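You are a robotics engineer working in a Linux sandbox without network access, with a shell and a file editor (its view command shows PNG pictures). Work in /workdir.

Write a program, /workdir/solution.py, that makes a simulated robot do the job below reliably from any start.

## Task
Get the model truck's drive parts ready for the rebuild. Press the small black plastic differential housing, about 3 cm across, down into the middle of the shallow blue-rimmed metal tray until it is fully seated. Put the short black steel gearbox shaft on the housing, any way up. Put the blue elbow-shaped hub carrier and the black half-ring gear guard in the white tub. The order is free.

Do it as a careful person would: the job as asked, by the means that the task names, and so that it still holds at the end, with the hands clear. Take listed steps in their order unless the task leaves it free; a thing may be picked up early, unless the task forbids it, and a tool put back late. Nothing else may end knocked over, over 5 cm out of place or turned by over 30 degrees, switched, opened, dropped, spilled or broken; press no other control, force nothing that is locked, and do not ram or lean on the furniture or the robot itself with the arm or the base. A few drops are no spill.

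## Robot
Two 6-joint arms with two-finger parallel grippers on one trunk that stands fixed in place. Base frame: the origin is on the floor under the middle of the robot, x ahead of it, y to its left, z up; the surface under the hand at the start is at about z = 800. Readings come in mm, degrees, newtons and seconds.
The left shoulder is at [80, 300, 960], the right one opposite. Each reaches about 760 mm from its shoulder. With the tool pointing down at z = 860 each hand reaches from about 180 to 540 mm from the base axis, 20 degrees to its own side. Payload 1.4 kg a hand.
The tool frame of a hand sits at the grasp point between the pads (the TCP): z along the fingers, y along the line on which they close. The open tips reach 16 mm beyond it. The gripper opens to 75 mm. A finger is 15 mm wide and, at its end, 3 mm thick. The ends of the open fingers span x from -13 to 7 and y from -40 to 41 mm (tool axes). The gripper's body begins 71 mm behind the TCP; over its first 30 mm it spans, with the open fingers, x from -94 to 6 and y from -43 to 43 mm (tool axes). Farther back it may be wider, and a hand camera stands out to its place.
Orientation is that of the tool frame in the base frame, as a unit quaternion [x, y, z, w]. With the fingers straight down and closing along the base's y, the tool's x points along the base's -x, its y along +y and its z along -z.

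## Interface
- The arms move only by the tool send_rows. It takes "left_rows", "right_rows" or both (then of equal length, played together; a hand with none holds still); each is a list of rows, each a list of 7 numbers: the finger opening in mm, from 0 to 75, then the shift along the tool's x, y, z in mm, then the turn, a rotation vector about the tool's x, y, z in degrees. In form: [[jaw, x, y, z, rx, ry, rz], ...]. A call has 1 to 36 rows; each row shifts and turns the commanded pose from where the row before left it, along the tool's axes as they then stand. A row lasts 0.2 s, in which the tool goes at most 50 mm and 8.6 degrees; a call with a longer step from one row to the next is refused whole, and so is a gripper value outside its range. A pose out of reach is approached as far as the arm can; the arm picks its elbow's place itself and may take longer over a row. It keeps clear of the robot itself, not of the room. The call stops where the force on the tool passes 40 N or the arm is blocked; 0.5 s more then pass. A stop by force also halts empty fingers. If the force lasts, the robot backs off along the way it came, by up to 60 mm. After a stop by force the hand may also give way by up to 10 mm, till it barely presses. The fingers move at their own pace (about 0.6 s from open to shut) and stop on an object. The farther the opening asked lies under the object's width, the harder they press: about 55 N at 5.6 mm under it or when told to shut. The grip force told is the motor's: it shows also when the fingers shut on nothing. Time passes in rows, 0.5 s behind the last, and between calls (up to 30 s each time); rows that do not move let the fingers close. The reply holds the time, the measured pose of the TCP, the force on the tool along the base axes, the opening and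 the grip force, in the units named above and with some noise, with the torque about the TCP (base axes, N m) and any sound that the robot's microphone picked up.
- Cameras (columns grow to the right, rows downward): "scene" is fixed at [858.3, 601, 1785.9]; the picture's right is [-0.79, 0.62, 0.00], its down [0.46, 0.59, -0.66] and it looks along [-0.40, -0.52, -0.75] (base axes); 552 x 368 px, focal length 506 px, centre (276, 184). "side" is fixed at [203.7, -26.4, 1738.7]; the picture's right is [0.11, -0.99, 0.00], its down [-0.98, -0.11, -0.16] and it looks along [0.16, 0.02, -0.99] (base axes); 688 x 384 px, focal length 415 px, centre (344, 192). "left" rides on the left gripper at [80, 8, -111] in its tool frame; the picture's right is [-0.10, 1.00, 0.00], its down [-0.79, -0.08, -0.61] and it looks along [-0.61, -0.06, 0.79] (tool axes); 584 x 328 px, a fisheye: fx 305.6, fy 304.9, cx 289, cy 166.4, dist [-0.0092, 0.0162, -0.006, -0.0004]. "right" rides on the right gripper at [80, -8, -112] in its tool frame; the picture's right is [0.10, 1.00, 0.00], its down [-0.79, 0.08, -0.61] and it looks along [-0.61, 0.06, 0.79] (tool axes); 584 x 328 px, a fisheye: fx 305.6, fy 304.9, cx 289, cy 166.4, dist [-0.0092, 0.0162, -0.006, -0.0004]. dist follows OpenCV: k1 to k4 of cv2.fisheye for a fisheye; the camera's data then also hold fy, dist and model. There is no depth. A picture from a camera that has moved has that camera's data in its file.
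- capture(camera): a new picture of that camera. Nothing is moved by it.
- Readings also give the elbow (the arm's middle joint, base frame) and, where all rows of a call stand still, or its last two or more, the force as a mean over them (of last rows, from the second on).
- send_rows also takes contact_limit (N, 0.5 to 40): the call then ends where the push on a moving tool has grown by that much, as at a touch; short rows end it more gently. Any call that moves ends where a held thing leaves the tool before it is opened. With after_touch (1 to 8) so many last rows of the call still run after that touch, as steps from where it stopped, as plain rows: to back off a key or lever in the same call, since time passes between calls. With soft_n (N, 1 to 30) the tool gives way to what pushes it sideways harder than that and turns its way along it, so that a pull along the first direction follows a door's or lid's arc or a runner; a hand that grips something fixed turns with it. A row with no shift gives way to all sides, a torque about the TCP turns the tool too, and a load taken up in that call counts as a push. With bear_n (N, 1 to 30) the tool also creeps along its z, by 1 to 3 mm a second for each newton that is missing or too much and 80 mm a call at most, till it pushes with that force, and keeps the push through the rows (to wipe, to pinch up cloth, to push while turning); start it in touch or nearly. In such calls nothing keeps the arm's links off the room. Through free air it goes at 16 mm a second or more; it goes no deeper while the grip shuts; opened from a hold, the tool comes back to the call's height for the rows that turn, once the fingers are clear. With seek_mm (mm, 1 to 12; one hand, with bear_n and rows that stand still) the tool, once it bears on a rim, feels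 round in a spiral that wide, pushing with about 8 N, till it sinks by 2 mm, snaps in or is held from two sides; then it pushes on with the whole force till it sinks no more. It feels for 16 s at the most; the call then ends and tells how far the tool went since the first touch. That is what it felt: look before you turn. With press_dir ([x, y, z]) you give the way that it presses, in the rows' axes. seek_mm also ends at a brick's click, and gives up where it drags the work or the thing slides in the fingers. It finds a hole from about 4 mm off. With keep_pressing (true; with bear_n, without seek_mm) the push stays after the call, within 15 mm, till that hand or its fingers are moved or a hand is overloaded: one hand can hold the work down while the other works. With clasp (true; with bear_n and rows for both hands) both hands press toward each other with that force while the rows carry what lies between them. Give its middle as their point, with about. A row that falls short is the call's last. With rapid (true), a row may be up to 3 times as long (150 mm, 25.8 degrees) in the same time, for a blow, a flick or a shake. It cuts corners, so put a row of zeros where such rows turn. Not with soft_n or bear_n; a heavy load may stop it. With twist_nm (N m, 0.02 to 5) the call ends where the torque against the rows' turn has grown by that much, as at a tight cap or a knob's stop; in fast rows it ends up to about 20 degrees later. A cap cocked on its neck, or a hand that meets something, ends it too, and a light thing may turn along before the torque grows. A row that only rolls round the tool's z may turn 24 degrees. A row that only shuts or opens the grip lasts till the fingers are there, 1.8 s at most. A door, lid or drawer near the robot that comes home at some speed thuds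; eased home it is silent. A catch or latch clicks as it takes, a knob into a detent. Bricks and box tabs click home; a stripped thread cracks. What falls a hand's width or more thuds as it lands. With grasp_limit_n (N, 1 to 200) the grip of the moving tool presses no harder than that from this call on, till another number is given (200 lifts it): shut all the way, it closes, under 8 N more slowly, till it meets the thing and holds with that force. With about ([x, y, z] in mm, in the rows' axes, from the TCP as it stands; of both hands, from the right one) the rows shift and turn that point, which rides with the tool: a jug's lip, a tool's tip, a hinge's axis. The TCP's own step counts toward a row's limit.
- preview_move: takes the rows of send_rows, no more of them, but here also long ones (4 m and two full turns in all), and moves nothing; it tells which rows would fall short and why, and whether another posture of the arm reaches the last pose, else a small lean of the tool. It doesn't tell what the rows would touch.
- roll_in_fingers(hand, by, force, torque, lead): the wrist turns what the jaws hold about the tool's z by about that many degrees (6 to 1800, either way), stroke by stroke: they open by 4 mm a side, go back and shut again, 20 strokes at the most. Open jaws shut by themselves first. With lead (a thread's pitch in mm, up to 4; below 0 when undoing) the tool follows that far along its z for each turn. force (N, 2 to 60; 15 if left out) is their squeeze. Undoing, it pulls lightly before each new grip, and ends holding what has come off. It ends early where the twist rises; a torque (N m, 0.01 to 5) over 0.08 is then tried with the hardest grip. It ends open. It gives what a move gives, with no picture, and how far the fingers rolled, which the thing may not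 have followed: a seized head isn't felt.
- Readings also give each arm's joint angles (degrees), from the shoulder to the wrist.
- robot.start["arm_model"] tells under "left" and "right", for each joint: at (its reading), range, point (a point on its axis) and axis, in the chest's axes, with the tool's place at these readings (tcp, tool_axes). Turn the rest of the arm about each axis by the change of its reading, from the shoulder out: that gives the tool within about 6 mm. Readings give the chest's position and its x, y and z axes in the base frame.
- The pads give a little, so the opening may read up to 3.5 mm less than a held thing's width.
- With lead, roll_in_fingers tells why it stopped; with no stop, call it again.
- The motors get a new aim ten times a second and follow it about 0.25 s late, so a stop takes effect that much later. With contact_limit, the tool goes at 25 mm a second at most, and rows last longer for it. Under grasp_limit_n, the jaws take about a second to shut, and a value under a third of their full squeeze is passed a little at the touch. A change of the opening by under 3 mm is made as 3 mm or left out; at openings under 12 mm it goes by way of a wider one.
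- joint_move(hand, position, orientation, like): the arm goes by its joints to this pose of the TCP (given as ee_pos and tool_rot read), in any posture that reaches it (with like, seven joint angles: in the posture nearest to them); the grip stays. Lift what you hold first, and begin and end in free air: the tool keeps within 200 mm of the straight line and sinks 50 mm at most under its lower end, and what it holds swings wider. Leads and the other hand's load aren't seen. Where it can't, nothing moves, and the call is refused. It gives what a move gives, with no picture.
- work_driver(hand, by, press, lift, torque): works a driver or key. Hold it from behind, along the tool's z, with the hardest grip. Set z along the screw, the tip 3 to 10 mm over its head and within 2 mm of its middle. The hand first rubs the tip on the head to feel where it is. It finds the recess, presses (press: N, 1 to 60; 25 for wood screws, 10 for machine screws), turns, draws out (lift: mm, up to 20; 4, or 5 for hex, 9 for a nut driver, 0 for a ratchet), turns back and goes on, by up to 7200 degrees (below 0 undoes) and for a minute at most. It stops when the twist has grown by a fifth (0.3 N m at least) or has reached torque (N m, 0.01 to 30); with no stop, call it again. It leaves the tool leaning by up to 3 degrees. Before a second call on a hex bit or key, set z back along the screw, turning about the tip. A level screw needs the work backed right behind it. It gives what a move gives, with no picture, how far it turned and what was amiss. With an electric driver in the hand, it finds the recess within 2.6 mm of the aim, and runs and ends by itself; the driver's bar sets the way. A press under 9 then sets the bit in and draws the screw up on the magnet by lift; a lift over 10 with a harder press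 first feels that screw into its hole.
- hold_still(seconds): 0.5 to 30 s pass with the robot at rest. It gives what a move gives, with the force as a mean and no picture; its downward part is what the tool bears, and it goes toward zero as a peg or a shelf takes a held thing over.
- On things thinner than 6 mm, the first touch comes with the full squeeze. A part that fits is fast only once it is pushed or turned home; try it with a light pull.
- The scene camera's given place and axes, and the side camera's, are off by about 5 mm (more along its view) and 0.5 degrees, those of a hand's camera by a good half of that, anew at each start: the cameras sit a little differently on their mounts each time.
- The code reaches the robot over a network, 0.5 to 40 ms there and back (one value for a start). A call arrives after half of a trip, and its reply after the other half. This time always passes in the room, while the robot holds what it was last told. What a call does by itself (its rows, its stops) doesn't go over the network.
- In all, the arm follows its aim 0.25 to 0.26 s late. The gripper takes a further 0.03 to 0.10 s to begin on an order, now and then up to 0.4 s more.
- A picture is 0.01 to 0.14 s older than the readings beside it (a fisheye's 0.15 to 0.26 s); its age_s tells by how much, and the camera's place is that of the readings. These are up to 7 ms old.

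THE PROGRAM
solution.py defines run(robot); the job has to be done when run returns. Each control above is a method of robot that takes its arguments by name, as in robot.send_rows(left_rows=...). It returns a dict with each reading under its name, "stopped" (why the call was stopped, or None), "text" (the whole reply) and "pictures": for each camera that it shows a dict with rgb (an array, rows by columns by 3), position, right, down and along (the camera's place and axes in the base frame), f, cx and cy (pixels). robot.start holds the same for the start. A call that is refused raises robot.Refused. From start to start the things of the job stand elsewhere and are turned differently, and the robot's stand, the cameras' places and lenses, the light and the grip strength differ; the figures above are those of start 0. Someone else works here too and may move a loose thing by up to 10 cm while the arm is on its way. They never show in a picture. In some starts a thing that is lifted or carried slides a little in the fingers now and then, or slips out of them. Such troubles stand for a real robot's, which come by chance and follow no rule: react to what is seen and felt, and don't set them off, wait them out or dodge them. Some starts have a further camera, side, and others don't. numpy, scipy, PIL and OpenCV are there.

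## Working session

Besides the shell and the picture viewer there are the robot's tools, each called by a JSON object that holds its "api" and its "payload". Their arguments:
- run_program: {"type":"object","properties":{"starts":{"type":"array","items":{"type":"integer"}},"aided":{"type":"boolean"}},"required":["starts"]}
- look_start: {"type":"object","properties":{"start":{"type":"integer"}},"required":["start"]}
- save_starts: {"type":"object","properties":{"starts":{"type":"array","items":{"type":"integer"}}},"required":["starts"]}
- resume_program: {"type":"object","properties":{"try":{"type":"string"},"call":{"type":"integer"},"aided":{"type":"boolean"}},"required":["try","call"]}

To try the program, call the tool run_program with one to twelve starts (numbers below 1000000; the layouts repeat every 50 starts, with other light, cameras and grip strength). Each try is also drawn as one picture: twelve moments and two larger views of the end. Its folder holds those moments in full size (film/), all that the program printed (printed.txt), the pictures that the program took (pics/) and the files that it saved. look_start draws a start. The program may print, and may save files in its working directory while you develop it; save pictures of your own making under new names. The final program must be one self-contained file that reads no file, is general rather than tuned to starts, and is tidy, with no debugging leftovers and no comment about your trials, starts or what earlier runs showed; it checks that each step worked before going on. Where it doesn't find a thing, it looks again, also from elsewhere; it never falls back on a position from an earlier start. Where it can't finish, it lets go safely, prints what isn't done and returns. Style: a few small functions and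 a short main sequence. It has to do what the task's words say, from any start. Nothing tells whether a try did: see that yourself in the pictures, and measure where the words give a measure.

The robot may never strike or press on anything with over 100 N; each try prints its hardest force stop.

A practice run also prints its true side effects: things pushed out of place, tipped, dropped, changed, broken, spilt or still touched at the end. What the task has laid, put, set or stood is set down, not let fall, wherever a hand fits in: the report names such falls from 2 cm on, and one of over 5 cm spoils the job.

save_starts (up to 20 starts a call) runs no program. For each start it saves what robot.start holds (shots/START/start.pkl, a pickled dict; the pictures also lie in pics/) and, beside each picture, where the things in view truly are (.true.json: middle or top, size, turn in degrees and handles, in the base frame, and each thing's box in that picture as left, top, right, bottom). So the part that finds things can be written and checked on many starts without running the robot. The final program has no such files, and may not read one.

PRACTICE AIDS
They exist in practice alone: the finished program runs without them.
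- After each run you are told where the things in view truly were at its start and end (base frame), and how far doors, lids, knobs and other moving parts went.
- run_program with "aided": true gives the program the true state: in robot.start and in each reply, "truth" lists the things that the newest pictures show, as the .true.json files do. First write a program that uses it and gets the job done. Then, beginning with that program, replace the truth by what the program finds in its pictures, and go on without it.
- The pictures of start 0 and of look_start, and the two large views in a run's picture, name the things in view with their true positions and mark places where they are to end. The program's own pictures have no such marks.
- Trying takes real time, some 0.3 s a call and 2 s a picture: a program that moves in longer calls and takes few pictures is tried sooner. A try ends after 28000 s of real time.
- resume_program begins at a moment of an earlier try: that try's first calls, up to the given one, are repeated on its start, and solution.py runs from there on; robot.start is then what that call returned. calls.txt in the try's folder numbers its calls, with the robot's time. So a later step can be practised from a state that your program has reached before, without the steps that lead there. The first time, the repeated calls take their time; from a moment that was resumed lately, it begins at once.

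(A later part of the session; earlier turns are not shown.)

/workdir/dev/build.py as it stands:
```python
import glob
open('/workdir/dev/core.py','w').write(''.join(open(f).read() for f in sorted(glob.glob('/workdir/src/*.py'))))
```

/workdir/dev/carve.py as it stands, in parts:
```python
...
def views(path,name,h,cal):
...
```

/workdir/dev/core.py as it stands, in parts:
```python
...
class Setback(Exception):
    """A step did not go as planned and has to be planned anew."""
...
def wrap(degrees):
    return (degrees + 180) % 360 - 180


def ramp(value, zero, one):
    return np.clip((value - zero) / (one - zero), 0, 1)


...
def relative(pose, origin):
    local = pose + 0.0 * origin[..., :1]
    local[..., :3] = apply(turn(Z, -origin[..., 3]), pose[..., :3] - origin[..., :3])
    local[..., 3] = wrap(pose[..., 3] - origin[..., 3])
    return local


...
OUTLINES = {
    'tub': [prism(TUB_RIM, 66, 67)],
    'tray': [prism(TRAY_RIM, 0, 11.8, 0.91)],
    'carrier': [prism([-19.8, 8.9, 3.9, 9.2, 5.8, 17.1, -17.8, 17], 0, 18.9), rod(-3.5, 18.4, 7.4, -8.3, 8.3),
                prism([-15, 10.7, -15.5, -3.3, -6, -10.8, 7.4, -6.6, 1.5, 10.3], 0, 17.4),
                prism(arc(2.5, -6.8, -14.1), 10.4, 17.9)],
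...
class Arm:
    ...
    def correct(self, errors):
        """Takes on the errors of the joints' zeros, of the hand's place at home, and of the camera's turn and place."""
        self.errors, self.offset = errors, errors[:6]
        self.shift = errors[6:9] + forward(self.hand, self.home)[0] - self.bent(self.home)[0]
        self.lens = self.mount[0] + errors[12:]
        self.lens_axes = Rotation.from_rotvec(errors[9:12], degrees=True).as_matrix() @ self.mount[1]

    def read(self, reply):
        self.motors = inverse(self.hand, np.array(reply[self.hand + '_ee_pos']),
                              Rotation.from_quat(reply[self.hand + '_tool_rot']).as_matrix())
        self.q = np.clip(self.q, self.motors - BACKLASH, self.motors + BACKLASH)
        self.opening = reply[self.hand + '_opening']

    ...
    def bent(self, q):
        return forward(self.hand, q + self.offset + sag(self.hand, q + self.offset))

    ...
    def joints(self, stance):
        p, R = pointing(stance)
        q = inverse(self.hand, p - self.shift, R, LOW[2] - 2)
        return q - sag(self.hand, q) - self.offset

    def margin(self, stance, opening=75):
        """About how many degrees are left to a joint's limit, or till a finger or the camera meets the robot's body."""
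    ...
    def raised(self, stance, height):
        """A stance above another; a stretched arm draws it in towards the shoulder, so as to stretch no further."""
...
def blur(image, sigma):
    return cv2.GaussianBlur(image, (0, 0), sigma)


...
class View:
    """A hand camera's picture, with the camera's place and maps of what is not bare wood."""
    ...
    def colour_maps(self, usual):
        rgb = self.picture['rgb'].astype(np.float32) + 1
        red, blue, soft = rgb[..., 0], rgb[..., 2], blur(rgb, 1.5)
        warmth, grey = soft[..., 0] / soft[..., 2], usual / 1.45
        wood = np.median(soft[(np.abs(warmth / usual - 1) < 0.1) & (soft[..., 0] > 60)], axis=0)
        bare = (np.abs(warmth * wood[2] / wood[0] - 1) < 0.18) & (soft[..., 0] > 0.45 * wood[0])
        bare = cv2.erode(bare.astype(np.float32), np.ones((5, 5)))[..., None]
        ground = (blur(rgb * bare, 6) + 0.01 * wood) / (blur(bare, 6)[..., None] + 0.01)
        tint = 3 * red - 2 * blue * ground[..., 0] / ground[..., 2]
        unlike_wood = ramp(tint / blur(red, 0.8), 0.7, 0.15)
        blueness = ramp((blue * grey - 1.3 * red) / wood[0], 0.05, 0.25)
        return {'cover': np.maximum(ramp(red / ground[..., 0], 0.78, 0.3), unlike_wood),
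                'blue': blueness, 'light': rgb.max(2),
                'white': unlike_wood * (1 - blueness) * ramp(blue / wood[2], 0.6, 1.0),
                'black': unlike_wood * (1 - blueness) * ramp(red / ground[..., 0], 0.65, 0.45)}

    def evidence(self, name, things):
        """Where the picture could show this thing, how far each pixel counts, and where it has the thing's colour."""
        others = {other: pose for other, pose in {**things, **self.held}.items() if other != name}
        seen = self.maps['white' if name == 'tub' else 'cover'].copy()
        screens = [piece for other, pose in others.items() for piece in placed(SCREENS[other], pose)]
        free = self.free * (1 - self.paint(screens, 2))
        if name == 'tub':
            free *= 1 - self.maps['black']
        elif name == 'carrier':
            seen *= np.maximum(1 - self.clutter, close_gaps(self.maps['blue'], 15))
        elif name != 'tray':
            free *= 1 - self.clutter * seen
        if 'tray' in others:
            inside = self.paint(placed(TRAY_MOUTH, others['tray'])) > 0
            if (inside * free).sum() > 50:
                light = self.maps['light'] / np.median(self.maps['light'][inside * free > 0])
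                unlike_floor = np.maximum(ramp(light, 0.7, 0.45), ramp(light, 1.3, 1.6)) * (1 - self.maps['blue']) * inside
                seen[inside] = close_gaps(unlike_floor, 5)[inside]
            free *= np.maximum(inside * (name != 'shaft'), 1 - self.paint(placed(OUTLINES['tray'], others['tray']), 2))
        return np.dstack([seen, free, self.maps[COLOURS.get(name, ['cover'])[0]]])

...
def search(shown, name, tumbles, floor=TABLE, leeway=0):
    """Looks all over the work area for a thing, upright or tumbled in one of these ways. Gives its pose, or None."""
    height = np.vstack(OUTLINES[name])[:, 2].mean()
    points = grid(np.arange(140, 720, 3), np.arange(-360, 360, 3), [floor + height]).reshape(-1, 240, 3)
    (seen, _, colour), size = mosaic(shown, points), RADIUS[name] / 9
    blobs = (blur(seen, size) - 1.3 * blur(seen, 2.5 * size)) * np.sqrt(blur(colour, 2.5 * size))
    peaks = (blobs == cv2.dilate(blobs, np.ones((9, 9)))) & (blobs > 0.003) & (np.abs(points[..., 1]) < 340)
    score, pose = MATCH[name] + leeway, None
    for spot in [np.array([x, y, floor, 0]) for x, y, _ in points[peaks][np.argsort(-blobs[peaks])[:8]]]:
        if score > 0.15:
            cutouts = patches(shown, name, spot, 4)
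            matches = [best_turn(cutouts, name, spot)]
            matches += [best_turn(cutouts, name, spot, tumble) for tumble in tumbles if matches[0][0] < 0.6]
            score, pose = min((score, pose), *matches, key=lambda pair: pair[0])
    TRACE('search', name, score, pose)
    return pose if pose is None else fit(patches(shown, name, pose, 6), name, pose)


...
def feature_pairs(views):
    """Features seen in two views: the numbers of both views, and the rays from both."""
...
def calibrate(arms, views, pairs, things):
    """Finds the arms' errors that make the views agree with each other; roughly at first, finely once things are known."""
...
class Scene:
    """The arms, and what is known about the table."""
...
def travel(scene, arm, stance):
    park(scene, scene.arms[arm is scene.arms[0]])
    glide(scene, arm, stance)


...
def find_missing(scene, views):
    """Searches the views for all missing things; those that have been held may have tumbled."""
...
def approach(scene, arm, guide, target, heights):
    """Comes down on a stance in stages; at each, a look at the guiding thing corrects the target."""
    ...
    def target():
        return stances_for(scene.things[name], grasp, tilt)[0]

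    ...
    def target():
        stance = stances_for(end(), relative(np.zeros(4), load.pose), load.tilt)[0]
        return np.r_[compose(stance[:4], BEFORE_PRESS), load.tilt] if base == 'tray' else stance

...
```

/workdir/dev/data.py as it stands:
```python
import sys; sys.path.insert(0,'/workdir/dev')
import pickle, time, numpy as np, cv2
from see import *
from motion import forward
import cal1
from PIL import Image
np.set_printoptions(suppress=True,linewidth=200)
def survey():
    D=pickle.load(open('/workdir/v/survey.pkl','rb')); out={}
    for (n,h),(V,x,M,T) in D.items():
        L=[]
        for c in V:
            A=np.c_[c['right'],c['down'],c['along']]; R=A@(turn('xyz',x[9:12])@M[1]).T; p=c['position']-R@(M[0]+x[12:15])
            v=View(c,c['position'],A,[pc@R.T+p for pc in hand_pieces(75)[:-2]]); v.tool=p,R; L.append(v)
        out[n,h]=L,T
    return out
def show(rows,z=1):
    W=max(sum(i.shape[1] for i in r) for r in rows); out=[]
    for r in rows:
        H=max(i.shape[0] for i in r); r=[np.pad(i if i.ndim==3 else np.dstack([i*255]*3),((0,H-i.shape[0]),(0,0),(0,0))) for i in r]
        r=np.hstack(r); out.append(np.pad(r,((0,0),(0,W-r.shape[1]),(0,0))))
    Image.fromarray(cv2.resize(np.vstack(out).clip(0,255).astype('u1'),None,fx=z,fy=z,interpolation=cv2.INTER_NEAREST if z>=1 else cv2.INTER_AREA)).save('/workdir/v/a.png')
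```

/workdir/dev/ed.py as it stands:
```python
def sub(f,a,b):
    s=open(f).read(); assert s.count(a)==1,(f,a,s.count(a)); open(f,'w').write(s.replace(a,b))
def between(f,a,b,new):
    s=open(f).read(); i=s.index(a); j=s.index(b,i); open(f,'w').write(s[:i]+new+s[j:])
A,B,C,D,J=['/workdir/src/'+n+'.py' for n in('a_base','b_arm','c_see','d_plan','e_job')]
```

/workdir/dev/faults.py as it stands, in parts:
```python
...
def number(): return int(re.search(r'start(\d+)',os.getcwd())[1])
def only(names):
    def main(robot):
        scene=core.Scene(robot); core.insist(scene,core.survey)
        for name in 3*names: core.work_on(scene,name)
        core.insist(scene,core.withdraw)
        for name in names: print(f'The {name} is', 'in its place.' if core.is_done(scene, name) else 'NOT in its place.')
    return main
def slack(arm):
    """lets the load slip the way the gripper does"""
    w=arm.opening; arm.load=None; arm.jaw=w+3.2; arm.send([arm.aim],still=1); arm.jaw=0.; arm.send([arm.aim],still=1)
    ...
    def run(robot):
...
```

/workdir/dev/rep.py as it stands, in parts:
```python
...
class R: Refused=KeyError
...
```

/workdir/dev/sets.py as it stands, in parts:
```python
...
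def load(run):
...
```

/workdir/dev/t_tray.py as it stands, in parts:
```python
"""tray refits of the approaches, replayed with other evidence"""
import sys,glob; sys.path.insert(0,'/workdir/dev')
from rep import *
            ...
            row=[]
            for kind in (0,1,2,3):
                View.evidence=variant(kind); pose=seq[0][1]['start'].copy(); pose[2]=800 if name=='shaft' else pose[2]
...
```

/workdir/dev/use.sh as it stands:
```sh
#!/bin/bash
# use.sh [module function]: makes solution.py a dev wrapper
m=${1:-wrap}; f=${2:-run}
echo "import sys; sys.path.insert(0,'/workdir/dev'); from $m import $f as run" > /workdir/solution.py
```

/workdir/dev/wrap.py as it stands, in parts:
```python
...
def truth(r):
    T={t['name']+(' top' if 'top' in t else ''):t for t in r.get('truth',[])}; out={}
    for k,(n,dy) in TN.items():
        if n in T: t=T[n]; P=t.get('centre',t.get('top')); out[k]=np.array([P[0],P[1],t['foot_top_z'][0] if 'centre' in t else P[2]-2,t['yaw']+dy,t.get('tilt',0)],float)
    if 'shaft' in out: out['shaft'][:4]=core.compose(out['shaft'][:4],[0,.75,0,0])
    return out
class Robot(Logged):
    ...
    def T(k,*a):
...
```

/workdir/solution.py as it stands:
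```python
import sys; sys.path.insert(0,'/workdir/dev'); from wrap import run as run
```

```bash
cd /workdir; cp -r src v/src_059pre; cat > /tmp/e3.py <<'EOF'
import sys; sys.path.insert(0,'/workdir/dev')
from ed import *
sub(C,'''        unlike_wood = ramp(tint / blur(red, 0.8), 0.7, 0.15)
''','''        unlike_wood, dark = ramp(tint / blur(red, 0.8), 0.7, 0.15), ramp(red / ground[..., 0], 0.78, 0.3)
''')
sub(C,'''        return {'cover': np.maximum(ramp(red / ground[..., 0], 0.78, 0.3), unlike_wood),
''','''        return {'cover': np.maximum(dark, unlike_wood), 'shadow': np.maximum(dark - unlike_wood, 0),
''')
sub(C,'''        if name == 'tub':
            free *= 1 - self.maps['black']
''','''        if name in ('tub', 'tray'):
            free *= 1 - self.maps['black' if name == 'tub' else 'shadow']
''')
sub(C,'''        elif name != 'tray':
            free *= 1 - self.clutter * seen
''','''        else:
            free *= 1 - self.clutter * seen
''')
sub(C,'np.arange(140, 720, 3)','np.arange(140, 770, 3)')
EOF
python /tmp/e3.py; python dev/build.py; sed -i 's/for kind in (0,1,2,3):/for kind in (0,):/' dev/t_tray.py
export OMP_NUM_THREADS=1 OPENBLAS_NUM_THREADS=1; (timeout 560 python dev/t_tray.py c 058 046 > /tmp/ta.txt 2>&1 &) ; timeout 560 python dev/t_tray.py d 053 036_start21 037 > /tmp/tb.txt 2>&1; sleep 15; grep -h 'start71\|start21' /tmp/ta.txt /tmp/tb.txt;  python - <<'EOF'
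import pickle,numpy as np
np.set_printoptions(precision=2,suppress=True,linewidth=200)
o=sum([pickle.load(open(f'/workdir/v/tray_{a}.pkl','rb')) for a in 'cd'],[])
for nm in ('housing','shaft'):
    r=np.array([x[2] for x in o if x[1]==nm]); print(nm,len(r))
    for k in range(1): print(k,'mean',r[:,k].mean(0),'sd',r[:,k].std(0),'z range',r[:,k,2].min().round(1),r[:,k,2].max().round(1))
EOF
ls dev
```

```text
058_start71 h [-0.3 -0.6  0.9]
058_start71 s [ 0.1 -1.2  0.8]
036_start21 h [-0.5 -0.6  0.7]
036_start21 s [-0.3 -0.8  1. ]
housing 42
0 mean [ 0.3   0.17 -1.24  0.57  0.12] sd [1.26 1.1  0.73 0.82 0.01] z range -2.8 0.9
shaft 41
0 mean [ 0.08  0.17 -1.26  0.49  0.12] sd [0.96 1.08 0.77 0.73 0.02] z range -2.5 1.0
__pycache__
aims.py
ba.py
back.py
brief.py
build.py
cal1.py
cal2.py
calfit.py
calls.py
cam.py
carve.py
core.py
crops.py
data.py
ed.py
ex.py
exact.py
exp_keep.py
exp_lag.py
exp_land.py
exp_noise.py
exp_press.py
exp_ring.py
exp_shaft.py
faults.py
final.py
fric.py
fric2.py
fric3.py
fric4.py
fric5.py
fric6.py
handfit.py
handfit2.py
hous.py
hous2.py
joints.py
keep2.py
keep3.py
kin.py
learn.py
learn2.py
lib_dev.py
marks.py
mk055.py
mk_dropset.py
mk_shaftset.py
mk_tubset.py
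mont.py
motion.py
ortho1.py
ortho2.py
refits.py
rep.py
resid.py
ring.py
sag.py
see.py
seq.py
sets.py
sfm1.py
sfm2.py
sfm3.py
sfm4.py
shaftpics.py
shafts.py
slip_exp.py
stable.py
sum.py
survey_exp.py
t055.py
t_cal.py
t_cloud.py
t_collar.py
t_dbg.py
t_diff.py
t_diff2.py
t_diff3.py
t_false.py
t_false2.py
t_fell.py
t_find.py
t_find2.py
t_intub.py
t_intub2.py
t_noise.py
t_plan.py
t_regr.py
t_rescue.py
t_tips.py
t_tray.py
t_tub.py
t_tub2.py
t_tub3.py
t_tub4.py
t_tumble.py
t_tumble2.py
t_z.py
t_z2.py
tubv.py
use.sh
v055.py
v58.py
v79.py
vox.py
wrap.py
```

```bash
cd /workdir; cat > dev/t_survey.py <<'EOF'
"""the survey's computing, replayed from logs"""
import sys,glob; sys.path.insert(0,'/workdir/dev')
from rep import *
def test(run):
    L=pickle.load(open(f'/workdir/runs/{run}/log.pkl','rb')); r=R(); r.start=L[0][2]; sc=Scene(r); arms={a.hand:a for a in sc.arms}; views=[]; T=truth(r.start)
    for n,k,rep in L:
        if n=='send_rows':
            for h,a in arms.items():
                if h+'_rows' in k: a.read(rep)
        if n=='capture':
            views.append(View(arms[k['camera']],rep['pictures'][k['camera']],sc.clutter)); T={**truth(rep),**T}
            if len(views)==24: break
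    scores={}
    core.TRACE=lambda k,*a: scores.update({a[0]:a[1]}) if k=='search' else None
    pairs=feature_pairs(views)
    for _ in range(2):
        points,sc.things=calibrate(sc.arms,views,pairs,sc.things),{}
        find_missing(sc,views)
    st=np.array([[520,30,810,-20,25.],[520,-30,810,20,25.]]); q=[a.joints(s) for a,s in zip(sc.arms,st)]
    new=[a.bent(x)[0]+a.shift for a,x in zip(sc.arms,q)]
    cal=[k['errors'] for n,k,_ in L if n=='note' and k['kind']=='cal'][-1]
    for a,e in zip(sc.arms,cal): a.correct(e)
    d=np.array([n-a.bent(x)[0]-a.shift for a,x,n in zip(sc.arms,q,new)])
    old=[k['things'] for n,k,_ in L if n=='note' and k['kind']=='survey'][0]
    e={n:(sc.things[n]-T[n][:4]) if n in sc.things else np.full(4,np.nan) for n in OUTLINES}
    print(run,' '.join(f'{n[:3]} {np.hypot(*e[n][:2]):.1f}/{scores[n]:.2f}' for n in OUTLINES),'d',d.ravel(),flush=True)
    return run,np.array(list(e.values())),np.array([old[n]-T[n][:4] if n in old else np.full(4,np.nan) for n in OUTLINES]),[scores[n] for n in OUTLINES],d
pickle.dump([test(r) for r in sys.argv[2:]],open(f'/workdir/v/survey_{sys.argv[1]}.pkl','wb'))
EOF
export OMP_NUM_THREADS=1 OPENBLAS_NUM_THREADS=1
nohup python dev/t_survey.py a 054_start50 053_start51 046_start52 053_start53 053_start54 053_start55 054_start56 053_start57 053_start58 046_start59 053_start60 053_start61 053_start62 053_start63 058_start64 057_start65 058_start66 058_start67 058_start68 058_start69 > /tmp/sa.txt 2>&1 &
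nohup python dev/t_survey.py b 058_start70 058_start71 057_start72 058_start73 058_start74 058_start75 057_start26 037_start27 046_start78 056_start79 037_start30 037_start31 046_start32 037_start33 046_start34 046_start85 056_start86 037_start37 057_start38 046_start39 > /tmp/sb.txt 2>&1 &
sleep 570; cat /tmp/sa.txt /tmp/sb.txt
```

```text
054_start50 tub 1.2/0.08 tra 1.2/0.04 car 1.9/0.06 gua 1.0/0.05 hou 1.0/0.06 sha 0.8/0.09 d [ 0.  0. -0.  0. -0.  0.]
053_start51 tub 1.1/0.07 tra 0.7/0.03 car 1.7/0.07 gua 1.1/0.05 hou 0.4/0.05 sha 1.1/0.07 d [ 0.2  0.3  0.3  0.2 -0.3  0.4]
046_start52 tub 0.4/0.09 tra 0.5/0.05 car 1.4/0.12 gua 0.9/0.15 hou 1.3/0.09 sha 2.2/0.06 d [ 0.   0.   0.   0.1 -0.   0. ]
053_start53 tub 1.5/0.10 tra 0.6/0.04 car 1.5/0.07 gua 1.1/0.05 hou 0.8/0.06 sha 0.3/0.07 d [-0.4 -0.2 -0.3  0.1 -0.4  0.3]
053_start54 tub 1.1/0.07 tra 3.1/0.03 car 1.6/0.06 gua 2.3/0.06 hou 1.7/0.05 sha 1.5/0.06 d [-0.   0.1  0.1  0.2 -0.2  0.2]
053_start55 tub 0.9/0.09 tra 0.5/0.04 car 1.5/0.06 gua 1.3/0.05 hou 0.2/0.06 sha 0.8/0.08 d [ 0.1  0.2  0.2  0.2 -0.2  0.2]
054_start56 tub 0.6/0.10 tra 0.8/0.03 car 1.5/0.05 gua 1.2/0.05 hou 1.3/0.09 sha 1.5/0.07 d [ 0.1  0.2  0.2  0.2 -0.2  0.2]
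053_start57 tub 1.2/0.07 tra 0.7/0.04 car 2.4/0.05 gua 0.4/0.05 hou 0.7/0.05 sha 0.7/0.06 d [ 0.2  0.2  0.2 -0.  -0.1  0.1]
053_start58 tub 0.8/0.06 tra 1.3/0.04 car 0.3/0.07 gua 1.3/0.06 hou 0.9/0.06 sha 1.6/0.06 d [ 0.2  0.2  0.2  0.1 -0.2  0.1]
046_start59 tub 0.5/0.10 tra 0.4/0.04 car 1.3/0.07 gua 0.5/0.05 hou 1.1/0.06 sha 0.6/0.06 d [ 0.2  0.2  0.2  0.  -0.2  0.1]
053_start60 tub 0.2/0.10 tra 0.3/0.04 car 2.0/0.06 gua 2.2/0.06 hou 0.9/0.07 sha 1.6/0.07 d [ 0.2  0.3  0.2  0.1 -0.3  0.3]
053_start61 tub 0.1/0.06 tra 0.6/0.04 car 1.3/0.06 gua 0.5/0.05 hou 0.9/0.11 sha 0.7/0.06 d [ 0.2  0.3  0.3  0.2 -0.2  0.3]
053_start62 tub 0.4/0.11 tra 0.6/0.03 car 1.8/0.09 gua 1.8/0.05 hou 1.1/0.06 sha 0.9/0.06 d [ 0.1  0.1  0.2  0.  -0.1  0.1]
053_start63 tub 1.5/0.09 tra 2.3/0.05 car 2.3/0.06 gua 0.6/0.06 hou 1.1/0.06 sha 1.8/0.06 d [ 0.1  0.1  0.1  0.  -0.1  0.1]
058_start64 tub 1.7/0.12 tra 1.8/0.07 car 0.6/0.06 gua 1.7/0.05 hou 0.8/0.05 sha 2.0/0.06 d [ 0.1  0.2  0.1  0.1 -0.2  0.1]
057_start65 tub 0.4/0.13 tra 1.1/0.04 car 1.4/0.07 gua 0.6/0.06 hou 1.5/0.06 sha 1.4/0.11 d [ 0.1  0.2  0.1  0.1 -0.2  0.1]
058_start66 tub 0.8/0.13 tra 1.5/0.04 car 2.4/0.07 gua 1.8/0.04 hou 2.2/0.06 sha 0.9/0.07 d [ 0.1  0.1  0.1  0.  -0.   0.1]
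058_start67 tub 0.6/0.06 tra 0.9/0.04 car 1.3/0.11 gua 1.3/0.05 hou 0.8/0.06 sha 1.1/0.07 d [ 0.3  0.2  0.2  0.1 -0.1  0.1]
058_start68 tub 3.9/0.10 tra 3.2/0.04 car 1.1/0.06 gua 2.9/0.15 hou 0.7/0.10 sha 3.5/0.09 d [-0.   0.3  0.4 -0.  -0.2  0.2]
058_start69 tub 0.7/0.07 tra 1.0/0.04 car 1.0/0.07 gua 2.3/0.05 hou 1.4/0.05 sha 0.2/0.07 d [ 0.1  0.1  0.1  0.1 -0.1  0.1]
058_start70 tub 1.1/0.06 tra 0.8/0.04 car 2.2/0.08 gua 1.9/0.05 hou 1.6/0.06 sha 1.4/0.06 d [ 0.1  0.2  0.3  0.1 -0.2  0.2]
058_start71 tub 0.7/0.09 tra 0.3/0.05 car 2.8/0.13 gua 0.8/0.06 hou 0.8/0.07 sha 1.0/0.08 d [ 0.1  0.1  0.2  0.2 -0.2  0.2]
057_start72 tub 0.4/0.07 tra 1.7/0.04 car 0.4/0.07 gua 2.9/0.06 hou 1.0/0.05 sha 1.1/0.06 d [ 0.2  0.2  0.1  0.2 -0.3  0.2]
058_start73 tub 0.8/0.08 tra 0.1/0.03 car 0.4/0.07 gua 0.6/0.06 hou 1.4/0.09 sha 1.3/0.06 d [ 0.1  0.1  0.2  0.1 -0.1  0.1]
058_start74 tub 0.7/0.11 tra 0.8/0.03 car 1.5/0.06 gua 0.3/0.06 hou 0.5/0.06 sha 0.9/0.10 d [-0.  0. -0.  0. -0. -0.]
058_start75 tub 1.2/0.10 tra 1.7/0.04 car 1.5/0.06 gua 3.3/0.04 hou 2.2/0.13 sha 1.9/0.06 d [ 0.1  0.1  0.2  0.1 -0.2  0.2]
057_start26 tub 0.9/0.11 tra 1.7/0.03 car 0.8/0.06 gua 1.2/0.06 hou 0.8/0.07 sha 0.6/0.06 d [ 0.1  0.1  0.3  0.  -0.   0. ]
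037_start27 tub 0.5/0.18 tra 0.5/0.05 car 0.6/0.06 gua 1.0/0.05 hou 0.6/0.07 sha 0.6/0.06 d [ 0.1  0.1  0.2  0.1 -0.1  0.1]
046_start78 tub 0.3/0.06 tra 0.6/0.03 car 1.2/0.05 gua 2.1/0.05 hou 1.0/0.06 sha 1.1/0.07 d [ 0.  -0.   0.1  0.1 -0.   0. ]
056_start79 tub 0.5/0.09 tra 0.5/0.04 car 2.3/0.11 gua 1.4/0.06 hou 0.7/0.06 sha 0.4/0.08 d [ 0.2  0.2  0.1  0.  -0.2  0.1]
037_start30 tub 1.5/0.13 tra 1.9/0.04 car nan/0.30 gua 1.7/0.05 hou 2.1/0.05 sha 0.9/0.05 d [ 0.   0.2  0.2 -0.1 -0.1  0.1]
037_start31 tub 1.2/0.07 tra 0.4/0.03 car 0.9/0.07 gua 0.3/0.06 hou 1.4/0.07 sha 1.3/0.06 d [ 0.2  0.2  0.4  0.2 -0.2  0.3]
046_start32 tub 1.1/0.11 tra 2.0/0.04 car 1.1/0.06 gua 1.9/0.06 hou 1.7/0.06 sha 0.4/0.08 d [ 0.1  0.2  0.2  0.2 -0.2  0.2]
037_start33 tub 0.7/0.09 tra 0.2/0.04 car 0.8/0.05 gua 0.2/0.15 hou 0.3/0.06 sha 1.1/0.05 d [ 0.2  0.1  0.2  0.  -0.1  0.1]
046_start34 tub 1.2/0.06 tra 1.2/0.04 car 1.0/0.06 gua 2.8/0.05 hou 2.9/0.07 sha 0.7/0.06 d [ 0.1  0.3  0.3  0.2 -0.3  0.3]
046_start85 tub 1.2/0.12 tra 1.5/0.03 car 0.5/0.06 gua 0.7/0.05 hou 0.4/0.07 sha 0.6/0.07 d [ 0.2  0.3  0.3  0.1 -0.3  0.2]
056_start86 tub nan/0.30 tra 0.8/0.04 car 2.1/0.17 gua 1.9/0.05 hou 1.6/0.06 sha 1.4/0.07 d [ 0.2  0.3  0.2  0.1 -0.3  0.2]
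037_start37 tub 0.3/0.11 tra 0.4/0.03 car 0.7/0.07 gua 0.7/0.05 hou 0.1/0.05 sha 0.4/0.07 d [ 0.1  0.3  0.2  0.  -0.2  0.1]
057_start38 tub 2.0/0.10 tra 1.5/0.04 car 2.9/0.05 gua 0.7/0.06 hou 1.8/0.06 sha 2.2/0.08 d [ 0.2  0.3  0.3  0.1 -0.3  0.3]
046_start39 tub 0.6/0.10 tra 1.0/0.04 car 2.5/0.06 gua 1.6/0.08 hou 1.4/0.06 sha 1.8/0.06 d [ 0.2  0.2  0.2  0.1 -0.2  0.2]
```

```bash
cd /workdir; head -8 runs/037_start30/trace.txt | cut -c1-200; head -8 runs/056_start86/trace.txt | cut -c1-200; grep -h 'survey' runs/046_start36/trace.txt | cut -c1-200; python - <<'EOF'
import pickle,numpy as np
np.set_printoptions(precision=2,suppress=True,linewidth=200)
o=sum([pickle.load(open(f'/workdir/v/survey_{a}.pkl','rb')) for a in 'ab'],[])
new=np.array([x[1] for x in o]); old=np.array([x[2] for x in o])
print(np.nanmean(new[...,:2],0).ravel(),np.nanstd(new[...,:2],0).ravel(),sep='\n'); print(np.nanmean(old[...,:2],0).ravel(),np.nanstd(old[...,:2],0).ravel(),sep='\n'); print(np.array([x[4] for x in o]).mean(0))
EOF
```

```text
c50 p23 search carrier 0.30 None 
c50 p23 search carrier 0.30 None 
c50 p23 survey tub [-1.6  0.8] tray [-1.2  1.4] guard [-1.9  0.1] housing [-2.   0.9] shaft [-1.   0.2]
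c50 p23 PLAN guard 13.7 left [ 22.9   1.   13.  290.    4. ] 45 None [440. -20. 800.  75.]
c54 p24  refit guard s 0.14 err [-2.5 -0.6  0.1  3.2] tilt 0
c56 p25  refit guard s 0.14 err [-2.6 -0.4 -0.1  2.4] tilt 0
c58 p25  land [ 1.5 -2.2  2.7]
c60 p25  gripped b33 4.7 [3.6 0.3] [ 4.   2.6  0.1 -2.9] tilt 2
c50 p23 search tub 0.30 None 
c50 p23 search tub 0.30 None 
c54 p25 search tub 0.30 None 
c59 p27 search tub 0.09 [427.3 -59.6 800.    4.2] err [-0.7  0.4 -0.   0. ] tilt 0
c59 p27 survey tray [-1.  0.] carrier [-1.  -1.9] guard [-2.  -0.2] housing [-1.2 -1. ] shaft [-0.9 -1. ] tub [-0.6  0.3]
c59 p27 PLAN guard 1.2 left [-15.1  -5.7  13.  450.    4. ] 20 tub [-12. -18.   6. 200.]
c62 p28  refit guard s 0.12 err [-1.7  0.6  0.1  0. ] tilt 0
c64 p29  refit guard s 0.13 err [-2.   0.4  0.4 -0.3] tilt 0
c50 p23 survey tub [0.2 0.1] tray [-0.9  0. ] carrier [-1.  -1.7] guard [-1.6 -0.2] housing [-1.  -0.9] shaft [-0.8 -0.9]
[-0.53 -0.03 -0.6   0.15 -0.72 -0.06 -0.94  0.23 -0.82  0.47 -0.82 -0.26]
[0.74 0.67 0.65 0.93 0.91 1.1  0.73 1.02 0.61 0.61 0.7  0.69]
[-2.29  0.6  -0.89  0.15 -0.74 -0.05 -1.11  0.16 -0.87  0.41 -0.85 -0.2 ]
[10.16  3.38  0.67  0.93  0.89  1.09  0.76  1.01  0.62  0.59  0.7   0.68]
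[[ 0.11  0.18  0.17]
 [ 0.09 -0.17  0.16]]
```

```bash
cd /workdir; cat >> dev/faults.py <<'EOF'
def into_tray(robot):
    """the housing is dropped over the tray, up to twice"""
    n=number(); approach=core.approach; count=[0]; rng=np.random.default_rng(n)
    def bad(scene,arm,guide,target,heights):
        if not(guide=='tray' and arm.load and count[0]<2): return approach(scene,arm,guide,target,heights)
        s=arm.raised(target(),rng.choice([35,50])); s[:2]+=rng.uniform(-10,10,2); t=s[4]+30 if s[4]<25 else s[4]-30
        if arm.margin(np.r_[s[:4],t])>3: s[4]=t
        core.travel(scene,arm,s); slack(arm); arm.robot.capture(camera=arm.hand); T=arm.robot.T
        count[0]+=2 if T['housing'][4]>12 else 1
        raise core.Setback(f"FAULT dropped, rel {core.relative(T['housing'][:4],T['tray'][:4])} tilt {T['housing'][4]}")
    core.approach=bad
    try: wrap.run(robot,only(('housing',)))
    finally: core.approach=approach
EOF
python dev/build.py; cp -r src v/src_059; dev/use.sh faults into_tray
```

```text
(no output)
```

{"api": "run_program", "payload": {"starts": [119,77,81,83,87], "aided": true}}

```text
start 119: the program ran to its end; ended at 391 s after 176 calls; force stops 0; side effects: none; picture: runs/059_start119/film.png
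truly, at the start (base frame, mm): differential housing middle [468.0, 155.0, 806.0], turned 41.0 degrees; blue parts tray top [582.0, -6.0, 802.0], turned 15.0 degrees; gearbox shaft middle [312.0, -87.0, 805.0], turned -33.0 degrees; blue hub carrier middle [427.0, -128.0, 808.0], turned -98.0 degrees; screw tub middle [560.0, -139.0, 834.0], turned -150.0 degrees; gear guard middle [608.0, 148.0, 810.0], turned -34.0 degrees; 8 mm socket screw middle [565.0, 324.0, 804.0], turned -90.0 degrees; swollen battery pack middle [575.0, -300.0, 815.0], turned -85.0 degrees; front right wheel hub middle [567.0, 409.0, 854.0], turned to 0.0 degrees (shut 0.0, open 360.0); wire offcut middle [580.0, 265.0, 804.0], turned -90.0 degrees; outer pack socket middle [626.0, 308.0, 806.0], turned -16.0 degrees; wire offcut middle [620.0, 246.0, 804.0], turned -90.0 degrees; black battery lead middle [643.0, 386.0, 852.0]; red battery lead middle [649.0, 384.0, 853.0]; wire offcut middle [562.0, 511.0, 804.0], turned -90.0 degrees; slanted shim middle [675.0, 360.0, 804.0], turned -108.0 degrees
truly, at the end (base frame, mm): differential housing middle [581.0, 2.0, 808.0], turned 168.0 degrees; blue parts tray top [580.0, 2.0, 802.0], turned 13.0 degrees; gearbox shaft middle [312.0, -87.0, 805.0], turned -33.0 degrees; blue hub carrier middle [427.0, -128.0, 808.0], turned -98.0 degrees; screw tub middle [560.0, -139.0, 834.0], turned -150.0 degrees; gear guard middle [608.0, 148.0, 810.0], turned -34.0 degrees; front right wheel hub middle [567.0, 409.0, 854.0], turned to 0.0 degrees (shut 0.0, open 360.0); swollen battery pack middle [575.0, -300.0, 815.0], turned -85.0 degrees; wire offcut middle [580.0, 265.0, 804.0], turned -90.0 degrees; black battery lead middle [643.0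, 386.0, 852.0]; red battery lead middle [649.0, 384.0, 853.0]; black power lead middle [644.0, 484.0, 873.0]; outer pack socket middle [626.0, 308.0, 806.0], turned -16.0 degrees; red power lead middle [649.0, 477.0, 877.0]; outer battery door middle [616.0, 557.0, 818.0], turned to 90.0 degrees (shut 0.0, open 90.0); wire offcut middle [620.0, 246.0, 804.0], turned -90.0 degrees
truly, parts that move: front right wheel hub turns from 0 (shut) to 360 (open) degrees: 0 at the start, 0 to 0 on the way, 0 at the end; steering wheel turns from -35 (shut) to 35 (open) degrees: -0 at the start, -0 to -0 on the way, -0 at the end; transmitter power switch slides from 0 (shut) to 8 (open) mm: 0 at the start, 0 to 0 on the way, 0 at the end; outer battery door turns from 0 (shut) to 90 (open) degrees: 90 at the start, 90 to 90 on the way, 90 at the end; throttle trigger slides from 0 (shut) to 12 (open) mm: -0 at the start, -0 to -0 on the way, -0 at the end

start 77: the program ran to its end; ended at 247 s after 111 calls; force stops 0; side effects: none; picture: runs/059_start77/film.png
truly, at the start (base frame, mm): differential housing middle [482.0, 21.0, 806.0], turned -56.0 degrees; blue parts tray top [625.0, -10.0, 802.0], turned 162.0 degrees; gearbox shaft middle [443.0, -114.0, 805.0], turned -57.0 degrees; blue hub carrier middle [396.0, -57.0, 808.0], turned 127.0 degrees; screw tub middle [614.0, -142.0, 834.0], turned -71.0 degrees; gear guard middle [620.0, 123.0, 810.0], turned -72.0 degrees; front right wheel hub middle [617.0, 359.0, 854.0], turned to 0.0 degrees (shut 0.0, open 360.0); swollen battery pack middle [625.0, -350.0, 815.0], turned -85.0 degrees; wire offcut middle [630.0, 215.0, 804.0], turned -90.0 degrees; outer pack socket middle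 [676.0, 258.0, 806.0], turned -16.0 degrees; black battery lead middle [693.0, 336.0, 852.0]; wire offcut middle [670.0, 196.0, 804.0], turned -90.0 degrees; red battery lead middle [699.0, 334.0, 853.0]; black power lead middle [694.0, 434.0, 873.0]; red power lead middle [699.0, 427.0, 877.0]; slanted shim middle [725.0, 310.0, 804.0], turned -108.0 degrees
truly, at the end (base frame, mm): differential housing middle [621.0, 0.0, 808.0], turned 15.0 degrees; blue parts tray top [634.0, -6.0, 802.0], turned 152.0 degrees; gearbox shaft middle [443.0, -114.0, 805.0], turned -57.0 degrees; blue hub carrier middle [396.0, -57.0, 808.0], turned 127.0 degrees; screw tub middle [614.0, -142.0, 834.0], turned -71.0 degrees; gear guard middle [620.0, 123.0, 810.0], turned -72.0 degrees; front right wheel hub middle [617.0, 359.0, 854.0], turned to 0.0 degrees (shut 0.0, open 360.0); swollen battery pack middle [625.0, -350.0, 815.0], turned -85.0 degrees; 8 mm socket screw middle [615.0, 274.0, 804.0], turned -90.0 degrees; wire offcut middle [630.0, 215.0, 804.0], turned -90.0 degrees; black power lead middle [694.0, 434.0, 873.0]; outer battery door middle [666.0, 507.0, 818.0], turned to 90.0 degrees (shut 0.0, open 90.0); red power lead middle [699.0, 427.0, 877.0]; black battery lead middle [693.0, 336.0, 852.0]; parts list middle [609.0, 620.0, 803.0], its own corners [[577.0, 651.0, 802.0], [574.0, 593.0, 802.0], [641.0, 589.0, 802.0], [644.0, 647.0, 802.0]], 100% lying open; red battery lead middle [699.0, 334.0, 853.0]
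truly, parts that move: front right wheel hub turns from 0 (shut) to 360 (open) degrees: 0 at the start, 0 to 0 on the way, 0 at the end; steering wheel turns from -35 (shut) to 35 (open) degrees: -0 at the start, -0 to -0 on the way, -0 at the end; outer battery door turns from 0 (shut) to 90 (open) degrees: 90 at the start, 90 to 90 on the way, 90 at the end; transmitter power switch slides from 0 (shut) to 8 (open) mm: 0 at the start, 0 to 0 on the way, 0 at the end; throttle trigger slides from 0 (shut) to 12 (open) mm: -0 at the start, -0 to -0 on the way, -0 at the end; front outer door latch turns from 0 (shut) to 90 (open) degrees: 0 at the start, 0 to 0 on the way, 0 at the end

start 81: the program ran to its end; ended at 351 s after 147 calls; force stops 0; side effects: none; picture: runs/059_start81/film.png
truly, at the start (base frame, mm): differential housing middle [366.0, 165.0, 806.0], turned 41.0 degrees; blue parts tray top [562.0, 30.0, 802.0], turned 97.0 degrees; gearbox shaft middle [341.0, -36.0, 805.0], turned 0.0 degrees; blue hub carrier middle [481.0, 108.0, 808.0], turned 12.0 degrees; screw tub middle [571.0, -91.0, 834.0], turned -2.0 degrees; gear guard middle [647.0, 86.0, 810.0], turned -179.0 degrees; swollen battery pack middle [625.0, -250.0, 815.0], turned -85.0 degrees; 8 mm socket screw middle [615.0, 374.0, 804.0], turned -90.0 degrees; front right wheel hub middle [617.0, 459.0, 854.0], turned to 0.0 degrees (shut 0.0, open 360.0); wire offcut middle [670.0, 296.0, 804.0], turned -90.0 degrees; outer pack socket middle [676.0, 358.0, 806.0], turned -16.0 degrees; blue parts tray middle [559.0, 28.0, 806.0], turned 117.0 degrees; balance plug middle [658.0, 488.0, 847.0], turned -90.0 degrees; black battery lead middle [693.0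, 436.0, 852.0]; red battery lead middle [699.0, 434.0, 853.0]; wire offcut middle [612.0, 561.0, 804.0], turned -90.0 degrees
truly, at the end (base frame, mm): differential housing middle [561.0, 28.0, 808.0], turned -126.0 degrees; blue parts tray top [561.0, 29.0, 802.0], turned 99.0 degrees; gearbox shaft middle [341.0, -36.0, 805.0], turned 0.0 degrees; blue hub carrier middle [481.0, 108.0, 808.0], turned 12.0 degrees; screw tub middle [571.0, -91.0, 834.0], turned -2.0 degrees; gear guard middle [647.0, 86.0, 810.0], turned -179.0 degrees; front right wheel hub middle [617.0, 459.0, 854.0], turned to 0.0 degrees (shut 0.0, open 360.0); wire offcut middle [630.0, 315.0, 804.0], turned -90.0 degrees; swollen battery pack middle [625.0, -250.0, 815.0], turned -85.0 degrees; balance plug middle [658.0, 488.0, 847.0], turned -90.0 degrees; outer pack socket middle [676.0, 358.0, 806.0], turned -16.0 degrees; black battery lead middle [693.0, 436.0, 852.0]; wire offcut middle [670.0, 296.0, 804.0], turned -90.0 degrees; red battery lead middle [699.0, 434.0, 853.0]; black power lead middle [694.0, 534.0, 873.0]; red power lead middle [699.0, 527.0, 877.0]
truly, parts that move: front right wheel hub turns from 0 (shut) to 360 (open) degrees: 0 at the start, 0 to 0 on the way, 0 at the end; steering wheel turns from -35 (shut) to 35 (open) degrees: -0 at the start, -0 to -0 on the way, -0 at the end; transmitter power switch slides from 0 (shut) to 8 (open) mm: 0 at the start, 0 to 0 on the way, 0 at the end; throttle trigger slides from 0 (shut) to 12 (open) mm: -0 at the start, -0 to -0 on the way, -0 at the end; front outer door latch turns from 0 (shut) to 90 (open) degrees: 0 at the start, 0 to 0 on the way, 0 at the end

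start 83: the program ran to its end; ended at 240 s after 106 calls; force stops 0; side effects: tray blue was pushed out of place; picture: runs/059_start83/film.png
truly, at the start (base frame, mm): differential housing middle [429.0, 159.0, 806.0], turned 59.0 degrees; blue parts tray top [640.0, 97.0, 802.0], turned 154.0 degrees; gearbox shaft middle [505.0, 11.0, 805.0], turned 85.0 degrees; blue hub carrier middle [418.0, 49.0, 808.0], turned -158.0 degrees; screw tub middle [626.0, -62.0, 834.0], turned 126.0 degrees; gear guard middle [670.0, 226.0, 810.0], turned -168.0 degrees; swollen battery pack middle [625.0, -250.0, 815.0], turned -85.0 degrees; wire offcut middle [630.0, 315.0, 804.0], turned -90.0 degrees; front right wheel hub middle [617.0, 459.0, 854.0], turned to 0.0 degrees (shut 0.0, open 360.0); outer pack socket middle [676.0, 358.0, 806.0], turned -16.0 degrees; black battery lead middle [693.0, 436.0, 852.0]; blue parts tray middle [640.0, 94.0, 806.0], turned 174.0 degrees; red battery lead middle [699.0, 434.0, 853.0]; wire offcut middle [612.0, 561.0, 804.0], turned -90.0 degrees; slanted shim middle [725.0, 410.0, 804.0], turned -108.0 degrees; open tin of tip tinner middle [745.0, -265.0, 805.0], turned -90.0 degrees
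truly, at the end (base frame, mm): differential housing middle [646.0, 93.0, 809.0], turned -29.0 degrees; blue parts tray top [657.0, 77.0, 802.0], turned 122.0 degrees; gearbox shaft middle [505.0, 11.0, 805.0], turned 85.0 degrees; blue hub carrier middle [418.0, 49.0, 808.0], turned -158.0 degrees; screw tub middle [626.0, -62.0, 834.0], turned 126.0 degrees; gear guard middle [670.0, 226.0, 810.0], turned -168.0 degrees; front right wheel hub middle [617.0, 459.0, 854.0], turned to 0.0 degrees (shut 0.0, open 360.0); 8 mm socket screw middle [615.0, 374.0, 804.0], turned -90.0 degrees; wire offcut middle [630.0, 315.0, 804.0], turned -90.0 degrees; swollen battery pack middle [625.0, -250.0, 815.0], turned -85.0 degrees; balance plug middle [658.0, 488.0, 847.0], turned -90.0 degrees; outer pack socket middle [676.0, 358.0, 806.0], turned -16.0 degrees; black battery lead middle [693.0, 436.0, 852.0]; wire offcut middle [670.0, 296.0, 804.0], turned -90.0 degrees; red battery lead middle [699.0, 434.0, 853.0]; black power lead middle [694.0, 534.0, 873.0]
truly, parts that move: front right wheel hub turns from 0 (shut) to 360 (open) degrees: 0 at the start, 0 to 0 on the way, 0 at the end; steering wheel turns from -35 (shut) to 35 (open) degrees: -0 at the start, -0 to -0 on the way, -0 at the end; transmitter power switch slides from 0 (shut) to 8 (open) mm: 0 at the start, 0 to 0 on the way, 0 at the end; throttle trigger slides from 0 (shut) to 12 (open) mm: -0 at the start, -0 to -0 on the way, -0 at the end

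start 87: the program ran to its end; ended at 1187 s after 484 calls; force stops 0; side effects: tray blue was pushed out of place; picture: runs/059_start87/film.png
truly, at the start (base frame, mm): differential housing middle [514.0, 146.0, 806.0], turned -119.0 degrees; blue parts tray top [662.0, 65.0, 802.0], turned -177.0 degrees; gearbox shaft middle [438.0, -127.0, 805.0], turned -59.0 degrees; blue hub carrier middle [388.0, 87.0, 808.0], turned -11.0 degrees; screw tub middle [564.0, -70.0, 834.0], turned 79.0 degrees; gear guard middle [664.0, 145.0, 810.0], turned -15.0 degrees; swollen battery pack middle [625.0, -250.0, 815.0], turned -85.0 degrees; front right wheel hub middle [617.0, 459.0, 854.0], turned to 0.0 degrees (shut 0.0, open 360.0); outer pack socket middle [676.0, 358.0, 806.0], turned -16.0 degrees; balance plug middle [658.0, 488.0, 847.0], turned -90.0 degrees; black battery lead middle [693.0, 436.0, 852.0]; red battery lead middle [699.0, 434.0, 853.0]; wire offcut middle [612.0, 561.0, 804.0], turned -90.0 degrees; slanted shim middle [725.0, 410.0, 804.0], turned -108.0 degrees; wide wedge shim middle [731.0, 393.0, 804.0], turned -90.0 degrees; open tin of tip tinner middle [745.0, -265.0, 805.0], turned -90.0 degrees
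truly, at the end (base frame, mm): differential housing middle [357.0, -98.0, 808.0], turned -153.0 degrees; blue parts tray top [337.0, -104.0, 802.0], turned 152.0 degrees; gearbox shaft middle [438.0, -127.0, 805.0], turned -59.0 degrees; blue hub carrier middle [388.0, 87.0, 808.0], turned -11.0 degrees; screw tub middle [564.0, -70.0, 834.0], turned 79.0 degrees; gear guard middle [664.0, 145.0, 810.0], turned -15.0 degrees; blue parts tray middle [337.0, -107.0, 806.0], turned 172.0 degrees; front right wheel hub middle [617.0, 459.0, 854.0], turned to 0.0 degrees (shut 0.0, open 360.0); wire offcut middle [630.0, 315.0, 804.0], turned -90.0 degrees; swollen battery pack middle [625.0, -250.0, 815.0], turned -85.0 degrees; outer pack socket middle [676.0, 358.0, 806.0], turned -16.0 degrees; black battery lead middle [693.0, 436.0, 852.0]; wire offcut middle [670.0, 296.0, 804.0], turned -90.0 degrees; red battery lead middle [699.0, 434.0, 853.0]; black power lead middle [694.0, 534.0, 873.0]; red power lead middle [699.0, 527.0, 877.0]
truly, parts that move: front right wheel hub turns from 0 (shut) to 360 (open) degrees: 0 at the start, 0 to 0 on the way, 0 at the end; steering wheel turns from -35 (shut) to 35 (open) degrees: -0 at the start, -0 to -0 on the way, -0 at the end; transmitter power switch slides from 0 (shut) to 8 (open) mm: 0 at the start, 0 to 0 on the way, 0 at the end; throttle trigger slides from 0 (shut) to 12 (open) mm: -0 at the start, -0 to -0 on the way, -0 at the end
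```

```bash
cd /workdir; for s in 77 83; do echo == $s; sed -n '/FAULT/,$p' runs/059_start$s/trace.txt | cut -c1-170; done
```

```text
== 77
FAULT dropped, rel [ 12.4   4.  -12.  131. ] tilt 66.0
c73 p30 search housing 0.15 [ 770.2 -143.3  800.   177.7] err [ 158.2 -133.3   12.  -115.3] tilt 66
c73 p30 PLAN housing inf left [ 0.5 -0.5  4.7  0.  19.3] -26 -26
the housing cannot be brought to the tray
c77 p32 search housing 0.15 [ 770.8 -140.1  800.   439.9] err [ 158.8 -130.1   12.   146.9] tilt 66
c77 p32 PLAN housing inf left [ 0.5 -0.5  4.7  0.  19.3] -26 -26
the housing cannot be brought to the tray
c81 p34 search housing 0.18 [606.6  -7.4 800.  304. ] err [-5.4  2.6 12.  11. ] tilt 66
c89 p36  refit tray s 0.11 err [-0.9  0.2  0.4  0.2] tilt 0
c89 p36 search housing 0.18 [609.7 -11.1 800.  497.4] err [  -2.3   -1.1   12.  -155.6] tilt 66
c89 p36 PLAN housing 22.5 left [  0.9  -0.8   4.7 160.   25.2] 45 45
c93 p37  refit tray s 0.13 err [-1.8  2.4 -0.1 -0.9] tilt 0
c95 p38  refit tray s 0.13 err [-0.8  1.  -1.2 -0.1] tilt 0
c97 p39  refit tray s 0.12 err [ 0.1 -0.9 -2.1  0.5] tilt 0
c99 p40  refit tray s 0.12 err [ 0.6 -1.8 -2.5  0.8] tilt 0
c100 p40  land [ 6.  -2.7 11.3]
c102 p40  land [0.8 0.4 1.4]
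c104 p40  gripped b40 25.8 [0.7 2.2] [ -4.7   5.  -10.1 132.9] tilt 92
left arm: the housing has slipped out
c110 p42 search housing 0.16 [ 771.7 -141.5  800.    75.6] err [ 150.7 -141.5   -2.   105.6] tilt 0
c110 p42 PLAN housing inf left [ 0.5 -0.5  4.7  0.  19.3] -26 -26
the housing cannot be brought to the tray
The housing is NOT in its place.
calls 111 pics 43 t 247.3 real 412
== 83
FAULT dropped, rel [ 13.4   2.1  -9.  179. ] tilt 90.0
c72 p30 search housing 0.19 [773.  -40.1 800.   73.8] err [ 147.  -142.1    9.   100.8] tilt 90
c72 p30 PLAN housing inf left [ 0.5 -0.5  4.7  0.  19.3] -26 -26
the housing cannot be brought to the tray
c76 p32 search housing 0.17 [775.5 -39.9 800.   73.7] err [ 149.5 -141.9    9.   100.7] tilt 90
c76 p32 PLAN housing inf left [ 0.5 -0.5  4.7  0.  19.3] -26 -26
the housing cannot be brought to the tray
c80 p34 search housing 0.19 [620.4 106.1 800.   42. ] err [-5.6  4.1  9.  69. ] tilt 90
c86 p36  refit tray s 0.11 err [ 0.2 -1.2  0.4  0.3] tilt 0
c86 p36 search housing 0.30 None 
c86 p36 PLAN housing 43.8 left [  0.5  -0.5   4.7 270.   30.8] 45 45
c90 p37  refit tray s 0.13 err [-2.8  1.6  0.2 -1.9] tilt 0
c92 p38  refit tray s 0.17 err [-1.6  0.4 -0.1 -1.5] tilt 0
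c94 p39  refit tray s 0.25 err [-1.1 -0.2 -0.4 -1.3] tilt 0
c96 p40  refit tray s 0.36 err [-0.4 -0.8 -0.7 -1.2] tilt 0
c97 p40  land [-0.4  0.5  1.5]
c98 p40  gripped b54 0.0 [-0.6  1. ] [  25.5   10.2  -12.3 -114.3] tilt 115
missed the housing
c105 p42 search housing 0.17 [772.2 -39.3 800.   66.5] err [ 126.2 -132.3   11.   140.5] tilt 115
c105 p42 PLAN housing inf left [ 0.5 -0.5  4.7  0.  19.3] -26 -26
the housing cannot be brought to the tray
The housing is NOT in its place.
calls 106 pics 43 t 240.1 real 417
```

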